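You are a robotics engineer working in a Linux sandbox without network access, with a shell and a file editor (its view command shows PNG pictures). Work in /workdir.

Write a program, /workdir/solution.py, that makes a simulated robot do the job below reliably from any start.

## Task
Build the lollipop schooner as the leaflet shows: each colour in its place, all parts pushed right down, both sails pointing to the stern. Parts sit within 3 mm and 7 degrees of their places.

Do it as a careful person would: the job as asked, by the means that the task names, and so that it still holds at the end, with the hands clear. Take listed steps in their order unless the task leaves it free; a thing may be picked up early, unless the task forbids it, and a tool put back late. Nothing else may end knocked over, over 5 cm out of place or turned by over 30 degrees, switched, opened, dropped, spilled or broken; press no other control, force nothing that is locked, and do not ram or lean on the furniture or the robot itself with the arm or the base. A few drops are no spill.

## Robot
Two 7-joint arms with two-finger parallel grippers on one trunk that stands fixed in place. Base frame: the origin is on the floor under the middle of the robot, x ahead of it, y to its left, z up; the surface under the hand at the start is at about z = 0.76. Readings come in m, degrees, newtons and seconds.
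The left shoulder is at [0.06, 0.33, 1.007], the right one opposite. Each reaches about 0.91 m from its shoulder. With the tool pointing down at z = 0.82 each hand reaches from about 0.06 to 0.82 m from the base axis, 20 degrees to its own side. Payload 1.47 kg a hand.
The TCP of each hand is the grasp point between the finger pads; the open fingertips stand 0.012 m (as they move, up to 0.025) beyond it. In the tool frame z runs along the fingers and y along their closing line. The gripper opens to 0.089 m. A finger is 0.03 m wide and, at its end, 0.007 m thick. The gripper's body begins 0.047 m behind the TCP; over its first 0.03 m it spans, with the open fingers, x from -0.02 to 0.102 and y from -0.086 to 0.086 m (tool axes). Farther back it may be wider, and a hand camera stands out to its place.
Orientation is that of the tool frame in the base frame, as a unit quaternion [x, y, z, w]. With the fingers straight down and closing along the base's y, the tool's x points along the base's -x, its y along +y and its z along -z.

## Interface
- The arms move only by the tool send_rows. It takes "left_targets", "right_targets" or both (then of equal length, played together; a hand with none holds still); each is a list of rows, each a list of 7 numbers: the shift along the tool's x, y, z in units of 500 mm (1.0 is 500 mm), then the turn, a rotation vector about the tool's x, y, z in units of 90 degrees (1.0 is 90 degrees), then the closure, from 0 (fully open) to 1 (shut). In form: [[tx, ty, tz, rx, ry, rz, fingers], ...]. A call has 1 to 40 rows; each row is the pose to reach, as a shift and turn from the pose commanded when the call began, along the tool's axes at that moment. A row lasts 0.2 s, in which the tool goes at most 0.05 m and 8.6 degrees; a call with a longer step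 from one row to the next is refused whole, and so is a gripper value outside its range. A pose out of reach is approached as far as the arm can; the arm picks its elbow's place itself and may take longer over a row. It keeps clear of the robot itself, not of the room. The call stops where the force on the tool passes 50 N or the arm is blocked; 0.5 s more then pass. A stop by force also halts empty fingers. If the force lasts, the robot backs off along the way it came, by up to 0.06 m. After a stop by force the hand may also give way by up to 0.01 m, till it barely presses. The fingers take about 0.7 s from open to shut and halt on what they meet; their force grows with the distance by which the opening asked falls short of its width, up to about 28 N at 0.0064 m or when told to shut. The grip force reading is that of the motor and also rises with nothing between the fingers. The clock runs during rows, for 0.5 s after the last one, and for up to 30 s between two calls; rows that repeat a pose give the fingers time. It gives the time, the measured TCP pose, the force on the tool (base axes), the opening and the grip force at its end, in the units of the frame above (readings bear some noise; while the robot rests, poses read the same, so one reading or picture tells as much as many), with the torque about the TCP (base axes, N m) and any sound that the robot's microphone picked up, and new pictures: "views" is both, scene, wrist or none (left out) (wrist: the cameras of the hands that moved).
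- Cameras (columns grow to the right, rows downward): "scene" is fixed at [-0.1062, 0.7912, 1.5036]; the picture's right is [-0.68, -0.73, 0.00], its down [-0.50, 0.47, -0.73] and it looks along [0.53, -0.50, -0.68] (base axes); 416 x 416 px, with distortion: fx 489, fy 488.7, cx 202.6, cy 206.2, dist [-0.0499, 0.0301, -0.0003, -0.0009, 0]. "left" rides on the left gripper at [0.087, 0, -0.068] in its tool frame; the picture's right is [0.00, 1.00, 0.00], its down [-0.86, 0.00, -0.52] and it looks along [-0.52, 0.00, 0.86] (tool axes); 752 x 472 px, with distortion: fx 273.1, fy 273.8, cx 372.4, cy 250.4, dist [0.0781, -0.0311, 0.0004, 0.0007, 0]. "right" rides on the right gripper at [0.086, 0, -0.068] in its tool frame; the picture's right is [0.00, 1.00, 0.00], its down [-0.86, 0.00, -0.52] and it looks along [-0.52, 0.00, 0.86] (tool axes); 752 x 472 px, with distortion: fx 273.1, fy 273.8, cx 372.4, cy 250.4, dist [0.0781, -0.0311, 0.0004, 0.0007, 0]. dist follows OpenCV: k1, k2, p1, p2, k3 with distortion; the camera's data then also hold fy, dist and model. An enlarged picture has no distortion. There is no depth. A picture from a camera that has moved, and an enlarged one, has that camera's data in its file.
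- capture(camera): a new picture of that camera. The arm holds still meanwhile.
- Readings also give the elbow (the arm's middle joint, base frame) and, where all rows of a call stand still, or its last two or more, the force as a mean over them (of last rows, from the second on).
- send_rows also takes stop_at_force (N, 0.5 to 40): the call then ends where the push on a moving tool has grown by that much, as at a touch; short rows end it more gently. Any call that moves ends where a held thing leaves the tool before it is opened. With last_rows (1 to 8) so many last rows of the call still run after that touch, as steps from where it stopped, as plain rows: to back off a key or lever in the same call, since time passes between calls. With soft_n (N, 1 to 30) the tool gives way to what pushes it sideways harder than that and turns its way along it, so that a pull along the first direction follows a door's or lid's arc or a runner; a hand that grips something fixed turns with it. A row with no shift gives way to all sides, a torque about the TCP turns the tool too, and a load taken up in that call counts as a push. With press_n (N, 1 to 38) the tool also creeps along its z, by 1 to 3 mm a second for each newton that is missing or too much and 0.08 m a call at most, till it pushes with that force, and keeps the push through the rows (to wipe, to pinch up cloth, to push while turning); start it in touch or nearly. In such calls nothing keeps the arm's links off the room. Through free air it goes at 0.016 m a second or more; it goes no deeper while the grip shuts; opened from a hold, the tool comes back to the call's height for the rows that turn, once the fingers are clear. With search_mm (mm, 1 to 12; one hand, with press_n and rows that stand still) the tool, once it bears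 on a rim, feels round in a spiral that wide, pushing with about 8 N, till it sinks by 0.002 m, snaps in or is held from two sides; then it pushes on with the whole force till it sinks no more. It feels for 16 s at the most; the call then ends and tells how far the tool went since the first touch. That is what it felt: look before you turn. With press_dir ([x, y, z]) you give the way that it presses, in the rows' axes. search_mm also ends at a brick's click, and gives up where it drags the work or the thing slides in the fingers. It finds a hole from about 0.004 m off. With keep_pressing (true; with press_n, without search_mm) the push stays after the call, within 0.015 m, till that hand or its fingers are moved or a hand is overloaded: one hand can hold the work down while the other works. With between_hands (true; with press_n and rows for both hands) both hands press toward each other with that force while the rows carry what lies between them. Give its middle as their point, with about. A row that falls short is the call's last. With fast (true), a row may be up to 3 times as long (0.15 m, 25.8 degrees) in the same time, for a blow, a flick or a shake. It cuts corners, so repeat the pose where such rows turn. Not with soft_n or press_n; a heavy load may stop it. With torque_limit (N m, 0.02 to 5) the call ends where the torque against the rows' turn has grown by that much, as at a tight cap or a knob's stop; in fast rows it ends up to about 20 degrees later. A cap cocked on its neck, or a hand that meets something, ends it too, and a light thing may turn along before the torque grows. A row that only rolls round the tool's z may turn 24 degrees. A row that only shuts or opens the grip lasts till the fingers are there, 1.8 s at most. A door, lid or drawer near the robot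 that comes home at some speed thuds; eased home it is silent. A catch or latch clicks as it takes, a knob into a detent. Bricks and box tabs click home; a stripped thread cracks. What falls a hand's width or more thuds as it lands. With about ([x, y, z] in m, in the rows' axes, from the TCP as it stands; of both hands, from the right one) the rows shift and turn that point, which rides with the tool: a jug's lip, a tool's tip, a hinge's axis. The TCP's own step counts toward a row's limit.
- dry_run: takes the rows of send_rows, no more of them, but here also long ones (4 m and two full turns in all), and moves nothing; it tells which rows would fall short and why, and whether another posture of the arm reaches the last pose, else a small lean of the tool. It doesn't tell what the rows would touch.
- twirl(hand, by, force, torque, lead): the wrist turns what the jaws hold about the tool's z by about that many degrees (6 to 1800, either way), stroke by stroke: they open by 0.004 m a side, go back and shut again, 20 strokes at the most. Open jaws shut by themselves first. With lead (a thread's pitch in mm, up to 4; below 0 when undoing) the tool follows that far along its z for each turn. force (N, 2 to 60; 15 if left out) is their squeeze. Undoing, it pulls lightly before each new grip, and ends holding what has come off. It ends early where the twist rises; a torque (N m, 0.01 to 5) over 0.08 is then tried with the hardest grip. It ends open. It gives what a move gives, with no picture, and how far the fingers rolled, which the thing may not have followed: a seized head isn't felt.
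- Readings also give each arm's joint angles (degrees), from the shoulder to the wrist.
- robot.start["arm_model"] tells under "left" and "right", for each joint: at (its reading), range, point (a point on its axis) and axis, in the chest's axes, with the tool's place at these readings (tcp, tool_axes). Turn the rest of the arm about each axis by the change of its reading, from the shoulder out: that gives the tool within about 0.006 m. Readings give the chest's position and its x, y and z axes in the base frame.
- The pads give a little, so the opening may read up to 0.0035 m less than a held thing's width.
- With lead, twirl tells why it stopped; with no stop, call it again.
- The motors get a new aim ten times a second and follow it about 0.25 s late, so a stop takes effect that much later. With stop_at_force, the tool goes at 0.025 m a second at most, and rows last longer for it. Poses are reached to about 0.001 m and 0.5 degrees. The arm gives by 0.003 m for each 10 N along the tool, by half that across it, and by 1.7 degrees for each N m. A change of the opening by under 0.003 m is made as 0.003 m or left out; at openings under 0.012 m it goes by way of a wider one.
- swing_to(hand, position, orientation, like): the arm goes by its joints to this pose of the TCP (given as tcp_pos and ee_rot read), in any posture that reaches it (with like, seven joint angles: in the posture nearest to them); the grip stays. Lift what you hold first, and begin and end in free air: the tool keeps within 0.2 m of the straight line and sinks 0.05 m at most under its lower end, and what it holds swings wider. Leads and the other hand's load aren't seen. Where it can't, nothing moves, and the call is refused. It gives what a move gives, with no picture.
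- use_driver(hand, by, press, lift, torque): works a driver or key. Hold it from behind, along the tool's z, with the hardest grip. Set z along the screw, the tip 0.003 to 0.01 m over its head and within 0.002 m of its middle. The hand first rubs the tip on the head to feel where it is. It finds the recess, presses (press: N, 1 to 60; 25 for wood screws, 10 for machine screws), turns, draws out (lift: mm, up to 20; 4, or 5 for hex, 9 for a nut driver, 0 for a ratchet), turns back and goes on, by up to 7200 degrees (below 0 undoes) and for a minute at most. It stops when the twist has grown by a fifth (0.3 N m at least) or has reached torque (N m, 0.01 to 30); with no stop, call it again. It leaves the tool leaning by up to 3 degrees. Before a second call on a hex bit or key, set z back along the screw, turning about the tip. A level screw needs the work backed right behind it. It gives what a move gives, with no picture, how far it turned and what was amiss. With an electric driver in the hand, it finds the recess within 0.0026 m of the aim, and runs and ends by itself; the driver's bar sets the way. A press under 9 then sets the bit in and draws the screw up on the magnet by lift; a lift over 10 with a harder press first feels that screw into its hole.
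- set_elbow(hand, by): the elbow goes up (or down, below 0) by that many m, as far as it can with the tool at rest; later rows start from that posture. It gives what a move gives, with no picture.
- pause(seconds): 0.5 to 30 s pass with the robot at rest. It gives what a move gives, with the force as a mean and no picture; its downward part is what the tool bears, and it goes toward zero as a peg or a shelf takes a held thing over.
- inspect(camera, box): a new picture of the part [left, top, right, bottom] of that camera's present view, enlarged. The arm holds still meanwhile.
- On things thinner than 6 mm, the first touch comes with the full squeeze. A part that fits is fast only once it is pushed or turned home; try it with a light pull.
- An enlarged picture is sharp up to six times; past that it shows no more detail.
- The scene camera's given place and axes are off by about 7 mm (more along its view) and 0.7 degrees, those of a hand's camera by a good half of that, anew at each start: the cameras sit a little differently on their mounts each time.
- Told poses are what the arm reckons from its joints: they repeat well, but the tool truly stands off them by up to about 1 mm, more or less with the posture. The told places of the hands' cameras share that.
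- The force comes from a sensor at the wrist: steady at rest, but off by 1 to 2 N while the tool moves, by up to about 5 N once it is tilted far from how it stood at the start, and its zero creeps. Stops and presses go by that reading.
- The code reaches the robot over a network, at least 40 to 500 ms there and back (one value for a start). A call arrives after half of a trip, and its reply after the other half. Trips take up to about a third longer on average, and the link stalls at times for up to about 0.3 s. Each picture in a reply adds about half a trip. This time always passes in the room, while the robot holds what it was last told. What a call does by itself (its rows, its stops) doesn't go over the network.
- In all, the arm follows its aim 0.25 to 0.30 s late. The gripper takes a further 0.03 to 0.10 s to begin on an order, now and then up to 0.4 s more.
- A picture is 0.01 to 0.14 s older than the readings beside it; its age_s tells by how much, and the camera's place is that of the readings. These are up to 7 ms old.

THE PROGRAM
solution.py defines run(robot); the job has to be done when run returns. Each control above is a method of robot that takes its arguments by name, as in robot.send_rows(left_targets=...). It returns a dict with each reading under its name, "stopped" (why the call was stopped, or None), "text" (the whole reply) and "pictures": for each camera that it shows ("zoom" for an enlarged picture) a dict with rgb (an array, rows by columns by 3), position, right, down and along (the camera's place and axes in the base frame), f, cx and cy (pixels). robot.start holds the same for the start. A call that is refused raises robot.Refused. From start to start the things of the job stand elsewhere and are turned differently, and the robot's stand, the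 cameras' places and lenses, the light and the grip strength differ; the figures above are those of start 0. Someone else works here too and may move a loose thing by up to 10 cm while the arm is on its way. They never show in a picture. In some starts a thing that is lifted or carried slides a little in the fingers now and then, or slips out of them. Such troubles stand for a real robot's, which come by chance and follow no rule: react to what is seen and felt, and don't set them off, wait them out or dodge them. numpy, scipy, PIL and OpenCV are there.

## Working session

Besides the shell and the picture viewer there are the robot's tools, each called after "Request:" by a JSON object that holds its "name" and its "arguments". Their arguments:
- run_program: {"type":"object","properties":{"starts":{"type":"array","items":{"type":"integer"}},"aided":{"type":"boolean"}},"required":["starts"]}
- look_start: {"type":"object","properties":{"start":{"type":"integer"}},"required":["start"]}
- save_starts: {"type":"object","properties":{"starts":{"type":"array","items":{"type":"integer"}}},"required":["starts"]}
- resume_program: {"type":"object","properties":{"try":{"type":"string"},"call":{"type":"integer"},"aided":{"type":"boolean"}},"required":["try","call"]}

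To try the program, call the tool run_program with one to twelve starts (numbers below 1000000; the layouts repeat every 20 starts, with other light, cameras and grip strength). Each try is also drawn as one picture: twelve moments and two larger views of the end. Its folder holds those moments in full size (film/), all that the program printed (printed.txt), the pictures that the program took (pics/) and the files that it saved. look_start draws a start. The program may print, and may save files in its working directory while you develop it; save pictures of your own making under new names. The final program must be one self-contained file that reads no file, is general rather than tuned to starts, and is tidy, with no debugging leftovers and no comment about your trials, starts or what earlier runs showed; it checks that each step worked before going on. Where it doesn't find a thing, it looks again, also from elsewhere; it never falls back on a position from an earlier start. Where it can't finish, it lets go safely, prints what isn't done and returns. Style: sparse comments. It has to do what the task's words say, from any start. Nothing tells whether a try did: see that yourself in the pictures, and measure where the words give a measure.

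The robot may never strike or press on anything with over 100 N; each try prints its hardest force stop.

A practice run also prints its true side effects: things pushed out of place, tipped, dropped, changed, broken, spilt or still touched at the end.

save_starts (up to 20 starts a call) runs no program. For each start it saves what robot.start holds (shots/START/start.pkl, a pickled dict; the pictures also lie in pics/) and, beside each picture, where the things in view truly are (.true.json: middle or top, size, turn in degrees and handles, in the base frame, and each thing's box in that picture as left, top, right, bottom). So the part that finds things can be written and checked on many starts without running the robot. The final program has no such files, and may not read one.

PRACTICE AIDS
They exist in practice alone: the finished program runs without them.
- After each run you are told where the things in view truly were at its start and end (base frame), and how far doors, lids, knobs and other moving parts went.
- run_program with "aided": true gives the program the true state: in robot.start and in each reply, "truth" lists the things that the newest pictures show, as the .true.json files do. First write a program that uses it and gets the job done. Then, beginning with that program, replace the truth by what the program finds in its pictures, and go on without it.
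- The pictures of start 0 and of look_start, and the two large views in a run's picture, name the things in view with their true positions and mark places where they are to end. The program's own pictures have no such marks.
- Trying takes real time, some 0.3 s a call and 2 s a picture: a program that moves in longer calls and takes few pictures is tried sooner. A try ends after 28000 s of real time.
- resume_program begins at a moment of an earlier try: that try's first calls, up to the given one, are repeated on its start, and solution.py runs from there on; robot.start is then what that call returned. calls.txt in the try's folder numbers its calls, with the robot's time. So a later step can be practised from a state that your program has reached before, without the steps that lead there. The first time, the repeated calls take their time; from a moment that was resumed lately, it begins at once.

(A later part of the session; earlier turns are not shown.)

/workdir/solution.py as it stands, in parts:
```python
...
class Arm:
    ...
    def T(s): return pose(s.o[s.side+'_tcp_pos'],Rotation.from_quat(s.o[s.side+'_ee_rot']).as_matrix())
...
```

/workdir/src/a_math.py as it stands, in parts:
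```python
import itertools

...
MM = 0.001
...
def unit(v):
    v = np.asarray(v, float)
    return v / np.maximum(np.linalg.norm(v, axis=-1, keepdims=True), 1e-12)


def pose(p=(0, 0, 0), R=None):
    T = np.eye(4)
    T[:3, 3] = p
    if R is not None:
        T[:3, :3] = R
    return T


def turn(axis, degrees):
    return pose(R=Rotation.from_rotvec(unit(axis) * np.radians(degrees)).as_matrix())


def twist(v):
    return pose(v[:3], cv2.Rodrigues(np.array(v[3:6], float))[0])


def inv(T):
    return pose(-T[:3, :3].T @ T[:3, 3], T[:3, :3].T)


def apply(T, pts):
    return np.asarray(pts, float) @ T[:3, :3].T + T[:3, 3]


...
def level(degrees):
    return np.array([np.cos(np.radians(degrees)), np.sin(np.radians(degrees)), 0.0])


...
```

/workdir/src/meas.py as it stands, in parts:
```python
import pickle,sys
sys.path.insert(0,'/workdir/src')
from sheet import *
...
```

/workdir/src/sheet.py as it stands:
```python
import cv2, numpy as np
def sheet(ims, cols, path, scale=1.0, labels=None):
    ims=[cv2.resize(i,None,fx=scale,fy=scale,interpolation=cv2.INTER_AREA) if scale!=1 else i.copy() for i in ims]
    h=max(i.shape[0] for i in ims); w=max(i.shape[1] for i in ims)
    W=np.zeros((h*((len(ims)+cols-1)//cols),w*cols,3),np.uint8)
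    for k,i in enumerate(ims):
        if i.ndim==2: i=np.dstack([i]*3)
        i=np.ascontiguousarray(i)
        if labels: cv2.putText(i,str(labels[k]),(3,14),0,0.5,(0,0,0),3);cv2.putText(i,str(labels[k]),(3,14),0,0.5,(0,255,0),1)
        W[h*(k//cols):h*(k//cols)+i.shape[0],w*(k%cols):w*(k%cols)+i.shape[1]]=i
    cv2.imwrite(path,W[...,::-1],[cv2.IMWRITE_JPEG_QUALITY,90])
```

View /workdir/v/a.jpg

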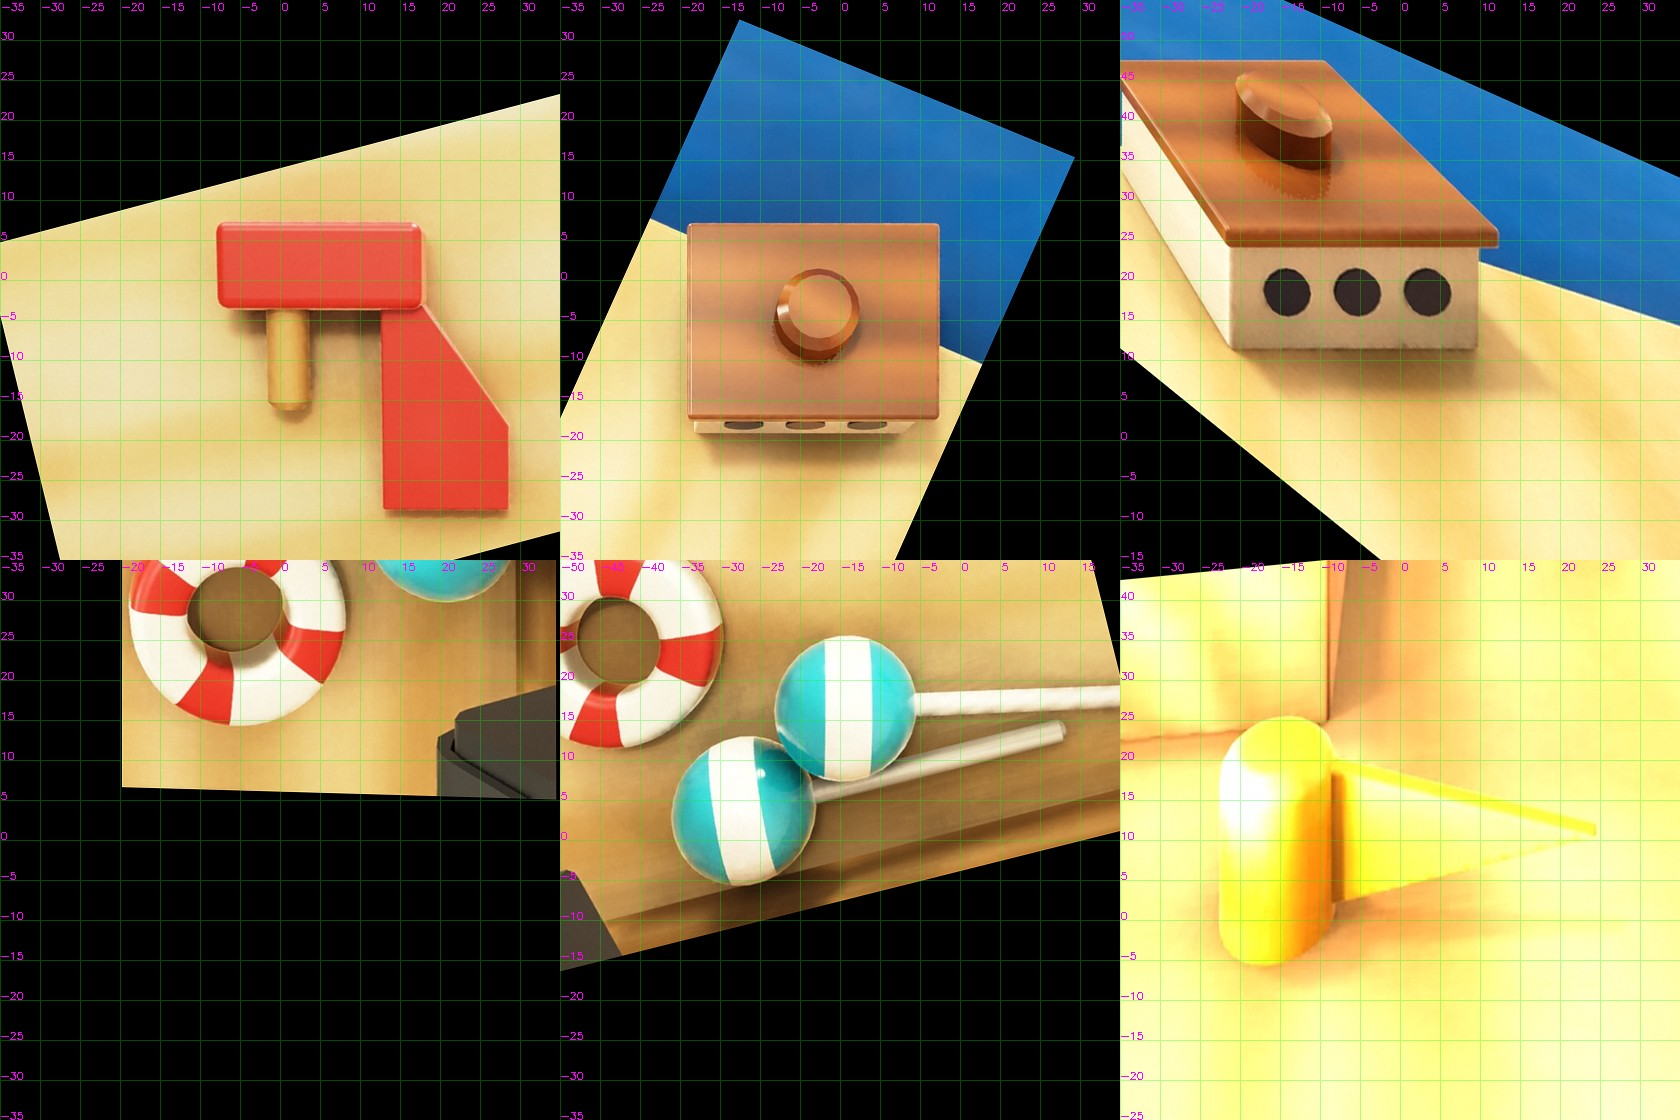

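View /workdir/v/b.jpg

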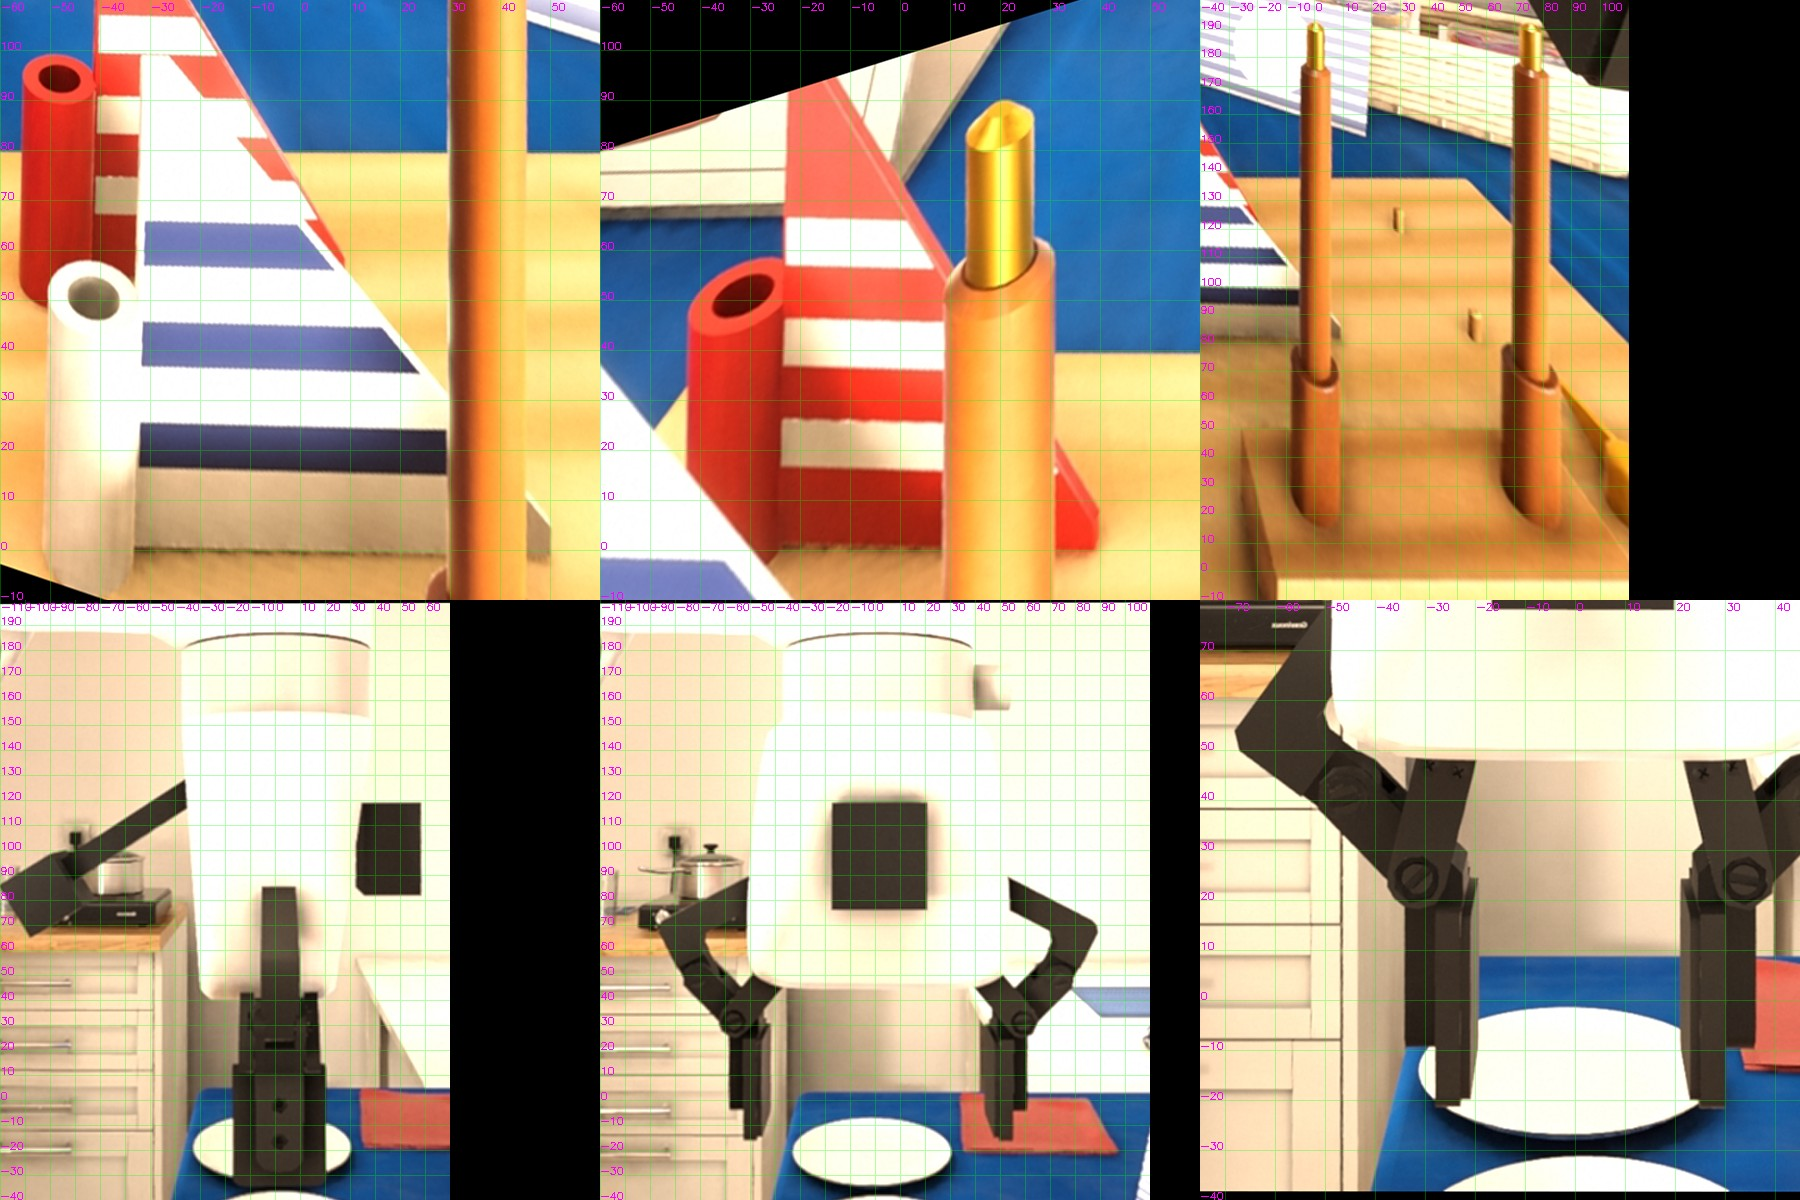

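```bash
cd /workdir
cat > src/c_shapes.py <<'EOF'


# ---------------------------------------------------------------- shapes (millimetres)

ANY, RED, TEAL, YELLOW, BLUE, WHITE, BROWN, WOOD, NAVY, DARK, CLOTH = range(11)


class Piece:
    """A convex solid of one colour. The edges of a rough piece are not used for fitting."""

    def __init__(self, points, colour, rough=False):
        points = np.array(points, float) * MM
        self.hull = hull = ConvexHull(points)
        self.colour, self.rough = colour, rough
        self.corners = points[hull.vertices]
        self.planes = np.unique(hull.equations.round(7), axis=0)
        self.middle = (points.min(0) + points.max(0)) / 2
        self.radius = np.linalg.norm(points - self.middle, axis=1).max()

    def depth(self, points):
        return (points @ self.planes[:, :3].T + self.planes[:, 3]).max(1)

    def edges(self, spacing):
        """Rows of point, tangent and the normals of the two faces that meet there."""
        hull, rows = self.hull, []
        for i, (face, neighbours) in enumerate(zip(hull.simplices, hull.neighbors)):
            for k, j in enumerate(neighbours):
                n0, n1 = hull.equations[i, :3], hull.equations[j, :3]
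                if i < j and n0 @ n1 < 0.99999:
                    a, b = hull.points[np.delete(face, k)]
                    n = int(np.linalg.norm(b - a) / spacing) + 1
                    t = (np.arange(n)[:, None] + 0.5) / n
                    rows.append(np.hstack([a + t * (b - a), np.tile(np.r_[unit(b - a), n0, n1], (n, 1))]))
        return np.vstack(rows)

    def skin(self, spacing, rng):
        """Rows of point and normal, about `spacing` apart."""
        tri = self.hull.points[self.hull.simplices]
        area = np.cumsum(np.linalg.norm(np.cross(tri[:, 1] - tri[:, 0], tri[:, 2] - tri[:, 0]), axis=1) / 2)
        k = np.searchsorted(area, np.arange(rng.random() * spacing ** 2, area[-1], spacing ** 2))
        return np.hstack([(rng.dirichlet([1, 1, 1], len(k))[..., None] * tri[k]).sum(1), self.hull.equations[k, :3]])


def thin_out(points, cell):
    return np.unique(np.floor(points / cell).astype(int), axis=0, return_index=True)[1]


class Shape:
    def __init__(self, pieces, grain=2.0, round_=False):
        self.pieces, self.grain, self.round = pieces, grain * MM, round_
        self.corners = np.vstack([p.corners for p in pieces])
        self.middle = (self.corners.min(0) + self.corners.max(0)) / 2
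        self.radius = np.linalg.norm(self.corners - self.middle, axis=1).max()

    @functools.cached_property
    def edges(self):
        return np.vstack([p.edges(min(self.grain, 4 * MM) / 2) for p in self.pieces if not p.rough])

    @functools.cached_property
    def skin(self):
        """Rows of point, normal and colour on the outer surface."""
        rng, rows = np.random.default_rng(0), []
        for piece in self.pieces:
            s = piece.skin(self.grain, rng)
            for other in self.pieces:
                if other is not piece and len(s):
                    s = s[other.depth(s[:, :3] + 2e-5 * s[:, 3:]) > 0]
            rows.append(np.column_stack([s, np.full(len(s), piece.colour)]))
        return np.vstack(rows)

    @functools.cached_property
    def cloud(self):
        points = np.vstack([p.edges(3 * MM)[:, :3] for p in self.pieces] + [self.skin[:, :3]])
        return points[thin_out(points, max(3 * MM, self.grain / 2))]

    def cast(self, origin, rays, far, colour):
        """Shortens the rays (`far`) that hit this shape and notes the colour; returns which they are."""
        def passing(index, middle, radius):
            along = rays[index] @ (middle - origin)
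            return index[(np.sum((middle - origin) ** 2) - along ** 2 < radius ** 2) & (along - radius < far[index])]

        hits = np.zeros(len(rays), bool)
        near = passing(np.arange(len(rays)), self.middle, self.radius)
        for piece in self.pieces if len(near) else []:
            k = passing(near, piece.middle, piece.radius)
            if len(k):
                slope = rays[k] @ piece.planes[:, :3].T + 1e-12
                t = -(piece.planes[:, :3] @ origin + piece.planes[:, 3]) / slope
                enter, leave = np.where(slope < 0, t, -9).max(1), np.where(slope > 0, t, 9).min(1)
                ok = (enter < leave) & (enter > 0.005) & (enter < far[k])
                far[k[ok]], colour[k[ok]], hits[k[ok]] = enter[ok], piece.colour, True
        return hits


def box(xs, ys, zs):
    return list(itertools.product(xs, ys, zs))


def lathe(profile, x=0, y=0, sides=24):
    a = np.arange(sides) * 2 * np.pi / sides
    grow = 2 / (1 + np.cos(np.pi / sides))
    return [(x + grow * r * np.cos(t), y + grow * r * np.sin(t), z) for r, z in profile for t in a]


def rod(r, z0, z1, x=0, y=0, sides=24):
    return lathe([(r, z0), (r, z1)], x, y, sides)


def plate(outline, half):
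    return [(x, y, z) for x, z in outline for y in (-half, half)]


def bevelled(xs, ys, zs, r):
    inner = [(a + r, b - r) for a, b in (xs, ys, zs)]
    return box(xs, inner[1], inner[2]) + box(inner[0], ys, inner[2]) + box(inner[0], inner[1], zs)


def hole(r, x, y, z):
    return Piece(rod(r, z - 0.3, z + 0.04, x, y, 20), DARK)


# The hull's frame: origin on the deck at the main mast's hole, x to the bow.
DECK = 50
HOLES = [(-110, 0, 3.9), (0, 0, 4.9), (102, 0, 4.9), (22, 33, 2.4), (22, -33, 2.4), (70, 33, 2.4), (70, -33, 2.4)]


def hull_shape():
    outline = [(-124, 34), (-86, 44), (-26, 50), (34, 50), (84, 45), (124, 32.5), (174, 2)]

    def ring(z, k=1.0, j=1.0):
        return [(25 + j * (x - 25), s * k * y, z) for x, y in outline for s in (-1, 1)]

    pieces = [Piece(ring(0) + ring(-2.5), WOOD), Piece(ring(-2.5) + ring(-29, 0.97, 0.99), NAVY, True),
              Piece(ring(-29, 0.97, 0.99) + ring(-DECK, 0.72, 0.88), RED, True)]
    pieces += [Piece(rod(4, 0, 9, x), WOOD, True) for x in (-72, -46)]
    return Shape(pieces + [hole(r, x, y, 0) for x, y, r in HOLES], 7)


def rudder_shape():
    return Shape([Piece(bevelled((-25, 13), (-7, 7), (0, 16), 1), RED),
                  Piece(plate([(-17, 0.5), (-25, 0.5), (-41, -22), (-41, -38), (-17, -38)], 3), RED),
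                  Piece(lathe([(3.5, 0.5), (3.5, -17), (2, -18.5)]), WOOD)])


def cabin_shape():
    pieces = [Piece(box((-24, 24), (-18, 18), (0, 22)), WHITE), Piece(bevelled((-27, 27), (-21, 21), (22, 26), 0.5), BROWN),
              Piece(lathe([(7.5, 26), (7.5, 33.5), (6, 35)]), BROWN)]
    for x in (-14, 0, 14):
        pieces.append(Piece([(x + a, z, 11 + b) for a, b, z in rod(4.5, -18.2, 18.2, sides=16)], NAVY))
    return Shape(pieces, 3)


def buoy_shape():
    pieces, tube = [], np.radians(np.arange(0, 360, 22.5))
    for k in range(20):
        points = [(14 + 6.05 * np.cos(t)) * level(18 * j) + Z * (6 + 6.05 * np.sin(t)) for t in tube for j in (k, k + 1)]
        pieces.append(Piece(points, RED if k % 5 < 2 else WHITE))
    return Shape(pieces)


def mast_shape():
    return Shape([Piece(lathe([(3, -18), (4.5, -16), (4.5, 0)]), WOOD, True), Piece(rod(8, 0, 47), BROWN),
                  Piece(lathe([(5, 47), (5, 153), (3.5, 155)]), BROWN),
                  Piece(lathe([(2.5, 155), (2.5, 168), (1, 170)]), YELLOW)], 3, True)


def lollipop_shape(colour):
    def zone(a, b, n):
        return lathe([(13.03 * np.cos(t), 13.03 * np.sin(t)) for t in np.radians(np.linspace(a, b, n))])

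    return Shape([Piece(zone(19, 88, 7), colour), Piece(zone(-19, 19, 4), WHITE), Piece(zone(-88, -19, 7), colour),
                  Piece(lathe([(2, -12), (2, -64), (1.2, -65)], sides=16), WHITE)], round_=True)


def sail_shape(foot, colour, stripe):
    def strip(z0, z1):
        rear = np.interp([z0, z1], [6, 98], [-foot, -13])
        return [(-8.5, z0), (-8.5, z1), (rear[0], z0), (rear[1], z1)]

    pieces = [Piece(rod(9, 0, 50), colour), Piece(rod(5.5, -0.04, 50.04), ANY),
              Piece(plate(strip(6, 98) + strip(0, 6), 1.5), colour)]
    return Shape(pieces + [Piece(plate(strip(z, z + 9), 1.7), stripe) for z in (16.5, 36.5, 56.5)], 3.5)


def pennant_shape(colour):
    return Shape([Piece(lathe([(7, 0), (7, 19), (5, 21)]), colour),
                  Piece(plate([(-6.5, 2), (-6.5, 19), (-40, 11), (-40, 10)], 1), colour)], 1.5)


def board_shape(fittings):
    return Shape([Piece(box((-120, 120), (-135, 135), (-9, 0)), WOOD)] + fittings, 9)


def lollipop_board():
    pieces = [Piece(box((60, 92), (-112, 112), (0, 22)), WOOD), Piece(box((-68, -28), (-122, -82), (0, 42)), WOOD)]
    return board_shape(pieces + [hole(2.4, 76, y, 22) for y in (-90, -30, 30, 90)] + [hole(3.9, -48, -102, 42)])


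def rigging_board():
    pieces = [Piece(box((-88, -52), (-78, 42), (0, 22)), WOOD)]
    pieces += [Piece(rod(5, 0, 36, x, -100, 12), WOOD, True) for x in (10, 75)]
    return board_shape(pieces + [Piece(rod(2.5, 0, 15, x, 62, 12), WOOD, True) for x in (10, 75)])


def tip_reach(width):
    """How far the fingertips stand beyond the TCP."""
    return (np.sqrt(55 ** 2 - (width / MM / 2 - 8.9) ** 2) - 30) * MM


@functools.lru_cache(64)
def hand_shape(width):
    w, tip = width / MM / 2, tip_reach(width) / MM
    pieces = [Piece(box((-21, 21), (-48, 48), (-47,)) + box((-37, 37), (-50, 50), (-185,)), ANY, True)]
    for s in (-1, 1):
        pieces += [Piece(box((-16, 16), (s * (w + 2), s * (w + 7)), (tip - 42, tip)), DARK),
                   Piece(box((-15, 15), (s * w, s * (w + 2)), (tip - 41, tip - 1)), DARK),
                   Piece(box((-9, 9), (s * (w + 7), s * (w + 14)), (tip - 42, tip - 12)), DARK, True),
                   Piece(box((-16, 16), (s * (w + 2), s * (w + 19)), (tip - 40,))
                         + box((-16, 16), (s * (10 + w / 2), s * (w + 48)), (-50,)), DARK, True)]
    return Shape(pieces, 3)


SHAPES = {
    'hull': hull_shape(), 'lollipop board': lollipop_board(), 'rigging board': rigging_board(),
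    'rudder': rudder_shape(), 'cabin': cabin_shape(), 'lifebuoy': buoy_shape(), 'mast': mast_shape(),
    'red lollipop': lollipop_shape(RED), 'teal lollipop': lollipop_shape(TEAL),
    'white sail': sail_shape(92, WHITE, NAVY), 'red sail': sail_shape(72, RED, WHITE),
    'blue pennant': pennant_shape(BLUE), 'yellow pennant': pennant_shape(YELLOW)}


class Thing:
    def __init__(self, kind, T, shape=None):
        self.kind, self.T, self.shape = kind, T, shape or SHAPES[kind]

    @property
    def middle(self):
        return apply(self.T, self.shape.middle)
EOF
sed -i 's/^import itertools/import functools\nimport itertools/' src/a_math.py
cat > src/d_vision.py <<'EOF'


# ---------------------------------------------------------------- pictures

def camera_pose(picture):
    axes = np.column_stack([picture['right'], picture['down'], picture['along']])
    return pose(picture['position'], Rotation.from_matrix(axes).as_matrix())


def sample(image, uv):
    shape = uv.shape[:-1]
    uv = np.resize(uv.astype(np.float32), (int(np.prod(shape)) // 1000 + 1, 1000, 2))
    values = cv2.remap(image, uv, None, cv2.INTER_LINEAR, borderMode=cv2.BORDER_REPLICATE)
    return values.reshape(-1, *image.shape[2:])[:int(np.prod(shape))].reshape(shape + image.shape[2:])


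class View:
    def __init__(self, picture, T, side=None, hands=()):
        self.T, self.side, self.hands = T, side, list(hands)
        self.f = np.array([picture['f'], picture.get('fy', picture['f'])])
        self.centre = np.array([picture['cx'], picture['cy']])
        self.dist = np.array(picture.get('dist', np.zeros(5)), float)
        self.rgb = cv2.GaussianBlur(np.asarray(picture['rgb'], np.float32), (0, 0), 0.6)
        self.size = np.array(self.rgb.shape[1::-1])

    @property
    def eye(self):
        return self.T[:3, 3]

    def project(self, points):
        """Pixels of world points, and their depths."""
        v = (points - self.eye) @ self.T[:3, :3]
        p = np.clip(v[..., :2] / np.maximum(v[..., 2:], 1e-3), -1.9, 1.9)
        if self.dist.any():
            k1, k2, p1, p2, k3 = self.dist
            x, y = p[..., 0], p[..., 1]
            r = np.minimum(x * x + y * y, 3)
            g = 1 + r * (k1 + r * (k2 + r * k3))
            p = np.stack([x * g + 2 * p1 * x * y + p2 * (r + 2 * x * x), y * g + 2 * p2 * x * y + p1 * (r + 2 * y * y)], -1)
        return p * self.f + self.centre, v[..., 2]

    def rays(self, uv):
        p = (np.reshape(uv, (-1, 2)) - self.centre) / self.f
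        if self.dist.any():
            p = cv2.undistortPoints(p[:, None], np.eye(3), self.dist)[:, 0]
        return unit(np.column_stack([p, np.ones(len(p))])) @ self.T[:3, :3].T

    def on_level(self, uv, z):
        rays = self.rays(uv)
        return self.eye + rays * ((z - self.eye[2]) / np.minimum(rays[:, 2], -1e-3))[:, None]

    def inside(self, uv, margin=2):
        return ((uv > margin) & (uv < self.size - 1 - margin)).all(-1)

    def cast(self, rays, things):
        """Distance, colour and index of the thing that each ray meets."""
        far, colour, which = np.full(len(rays), 9.0), np.zeros(len(rays), int), np.full(len(rays), -1)
        for i, thing in enumerate(list(things) + self.hands):
            which[thing.shape.cast(apply(inv(thing.T), self.eye), rays @ thing.T[:3, :3], far, colour)] = i
        return far, colour, which


def outline(thing, view, scene, count=260):
    """The thing's visible colour edges: points in its frame, picture normals and the colours either side."""
    E = thing.shape.edges
    to_eye = unit(apply(inv(thing.T), view.eye) - E[:, :3])
    a, b = (E[:, 6:9] * to_eye).sum(1), (E[:, 9:] * to_eye).sum(1)
    E = E[np.maximum(a, b) > 0]
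    a, b = a[np.maximum(a, b) > 0], b[np.maximum(a, b) > 0]
    E = E[(a * b < 0) | ((E[:, 6:9] * E[:, 9:]).sum(1) < 0.6)]
    points = apply(thing.T, E[:, :3])
    uv, depth = view.project(points)
    along = view.project(points + 1e-4 * E[:, 3:6] @ thing.T[:3, :3].T)[0] - uv
    ok = view.inside(uv, 4) & (depth > 0.02)
    if not ok.any():
        return np.zeros((0, 3)), np.zeros((0, 2)), np.zeros((0, 2), int)
    E, points, uv, normal = E[ok], points[ok], uv[ok], unit(along[ok])[:, ::-1] * [1, -1]
    k = thin_out(uv, 2.0)
    E, points, uv, normal = E[k], points[k], uv[k], normal[k]
    reach = np.linalg.norm(points - view.eye, axis=1)
    things = [thing] + [t for t in scene if t is not thing]
    offsets = np.array([-1.6, -0.4, 0.4, 1.6])[:, None, None]
    far, colour, which = (v.reshape(4, -1) for v in view.cast(view.rays(uv + offsets * normal), things))
    own = (which == 0) & (np.abs(far - reach) < 0.004)
    hidden = (which > 0) & (far < reach - 0.001)
    ok = ((own[1] | own[2]) & ~hidden.any(0) & (colour[1] != colour[2])
          & (colour[0] == colour[1]) & (colour[2] == colour[3]))
    k = np.flatnonzero(ok)
    k = k[np.unique(np.linspace(0, len(k) - 1, min(count, len(k))).astype(int))]
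    return E[k, :3], normal[k], colour[1:3, k].T
EOF
cat > src/tools.py <<'EOF'
import pickle,sys,glob,json,time,os
sys.path.insert(0,'/workdir/src')
from sheet import *
for f in sorted(glob.glob('/workdir/src/[a-y]_*.py')): exec(compile(open(f).read(),f,'exec'))
np.set_printoptions(precision=2,suppress=True,linewidth=200)
def overlay(view,things,scene=None,zoom=1,count=2000,crop=None):
    im=np.clip(view.rgb,0,255).astype('uint8'); im=cv2.resize(im,None,fx=zoom,fy=zoom,interpolation=cv2.INTER_CUBIC) if zoom!=1 else im.copy()
    U=[]
    for t in things:
        P,n,c=outline(t,view,scene if scene is not None else things,count)
        if not len(P): continue
        uv=(view.project(apply(t.T,P))[0]+0.5)*zoom-0.5; U.append(uv)
        for u in np.round(uv).astype(int): im[u[1],u[0]]=(0,255,0); 
    if crop and U:
        U=np.vstack(U); c=(U.min(0)+U.max(0))/2; return cv2.getRectSubPix(im,crop,(float(round(c[0]))+.5,float(round(c[1]))+.5))
    return im
def wire(im,view,thing,zoom=1,col=(255,0,255)):
    for p in thing.shape.pieces:
        E=p.edges(0.002); E=E[(E[:,6:9]*E[:,9:]).sum(1)<0.6]
        uv=(view.project(apply(thing.T,E[:,:3]))[0]+0.5)*zoom-0.5
        for u in np.round(uv).astype(int):
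            if 0<=u[0]<im.shape[1] and 0<=u[1]<im.shape[0]: im[u[1],u[0]]=col
    return im
NAMES={'boat hull':'hull','red rudder':'rudder','white cabin':'cabin','small lifebuoy':'lifebuoy'}
EOF
python3 - <<'EOF'
exec(open('/workdir/src/tools.py').read())
L={l['name']:l for l in pickle.load(open('/workdir/runs/004_start0/log.pkl','rb'))}
dl=np.load('v/dl.npy'); H=np.load('v/H.npy')
hull=Thing('hull',H); rb=Thing('rigging board',pose([0.452,0.507,0.769])@turn(Z,2)); lb=Thing('lollipop board',pose([0.453,-0.096,0.769])@turn(Z,1))
ims=[]
for n in ['rig0','rig1','hullside','lb0']:
    p=L[n]['pic']; v=View(p,camera_pose(p)@twist(dl if n!='lb0' else np.zeros(6)))
    t=time.time(); im=overlay(v,[hull,rb,lb]); print(time.time()-t)
    for th in (hull,rb,lb): wire(im,v,th)
    ims.append(im)
sheet(ims,2,'v/a.jpg')
EOF
```

```text
0.03796839714050293
0.006995201110839844
0.010161876678466797
0.008092403411865234
```

View /workdir/v/a.jpg

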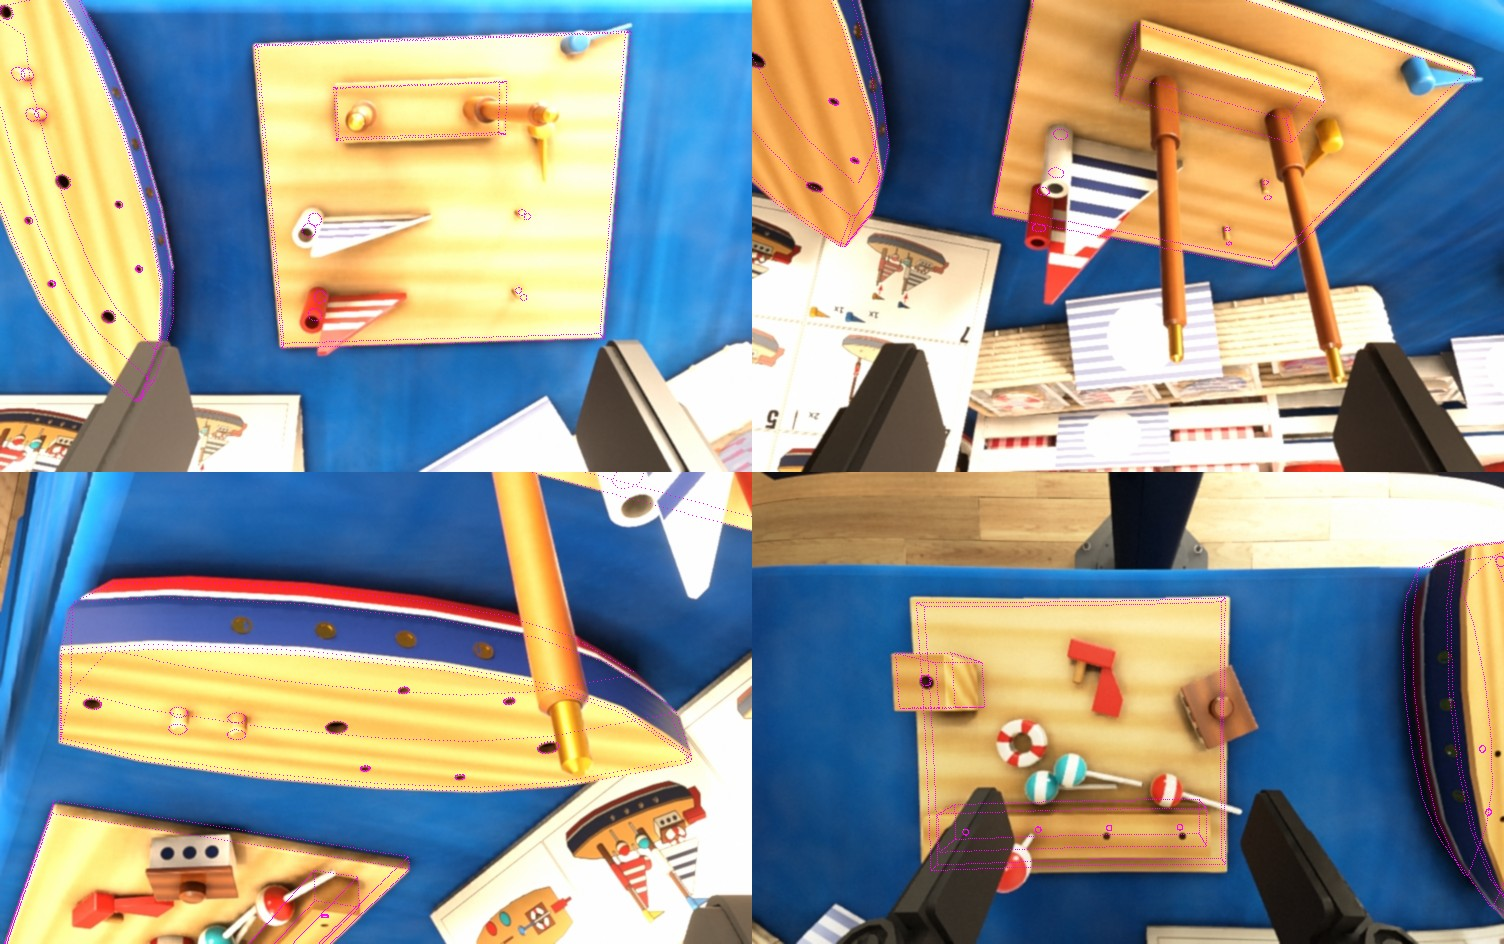

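Request:
{"name": "save_starts", "arguments": {"starts": [20,21,22,23,24,25,26,27,28,29,30,31,32,33,34,35,36,37,38,39]}}

```text
shots/20: start.pkl, pics/000_scene.true.json, pics/000_right.true.json, pics/000_left.true.json
shots/21: start.pkl, pics/000_scene.true.json, pics/000_right.true.json, pics/000_left.true.json
shots/22: start.pkl, pics/000_scene.true.json, pics/000_right.true.json, pics/000_left.true.json
shots/23: start.pkl, pics/000_scene.true.json, pics/000_right.true.json, pics/000_left.true.json
shots/24: start.pkl, pics/000_scene.true.json, pics/000_right.true.json, pics/000_left.true.json
shots/25: start.pkl, pics/000_scene.true.json, pics/000_right.true.json, pics/000_left.true.json
shots/26: start.pkl, pics/000_scene.true.json, pics/000_right.true.json, pics/000_left.true.json
shots/27: start.pkl, pics/000_scene.true.json, pics/000_right.true.json, pics/000_left.true.json
shots/28: start.pkl, pics/000_scene.true.json, pics/000_right.true.json, pics/000_left.true.json
shots/29: start.pkl, pics/000_scene.true.json, pics/000_right.true.json, pics/000_left.true.json
shots/30: start.pkl, pics/000_scene.true.json, pics/000_right.true.json, pics/000_left.true.json
shots/31: start.pkl, pics/000_scene.true.json, pics/000_right.true.json, pics/000_left.true.json
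shots/32: start.pkl, pics/000_scene.true.json, pics/000_right.true.json, pics/000_left.true.json
shots/33: start.pkl, pics/000_scene.true.json, pics/000_right.true.json, pics/000_left.true.json
shots/34: start.pkl, pics/000_scene.true.json, pics/000_right.true.json, pics/000_left.true.json
shots/35: start.pkl, pics/000_scene.true.json, pics/000_right.true.json, pics/000_left.true.json
shots/36: start.pkl, pics/000_scene.true.json, pics/000_right.true.json, pics/000_left.true.json
shots/37: start.pkl, pics/000_scene.true.json, pics/000_right.true.json, pics/000_left.true.json
shots/38: start.pkl, pics/000_scene.true.json, pics/000_right.true.json, pics/000_left.true.json
shots/39: start.pkl, pics/000_scene.true.json, pics/000_right.true.json, pics/000_left.true.json
```

```bash
cd /workdir; python3 - <<'EOF'
exec(open('/workdir/src/tools.py').read())
for side,key in (('right','lollipop'),('left','pennant')):
    ims=[]
    for s in range(20):
        S=pickle.load(open(f'shots/{s}/start.pkl','rb')); p=S['pictures'][side]; v=View(p,camera_pose(p))
        T=json.load(open(f'shots/{s}/pics/000_{side}.true.json'))['things']
        c=np.mean([t['centre'] for t in T if (key in t['name'] or (side=='right' and t['name'] in NAMES and 'hull' not in t['name']) or (side=='left' and 'sail' in t['name']))],0)
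        u=v.project(c)[0]; ims.append(cv2.getRectSubPix(p['rgb'],(320,280),(float(int(u[0]))+.5,float(int(u[1]))+.5)))
    sheet(ims,5,f'v/{side}.jpg',1,list(range(20)))
EOF
```

```text
(no output)
```

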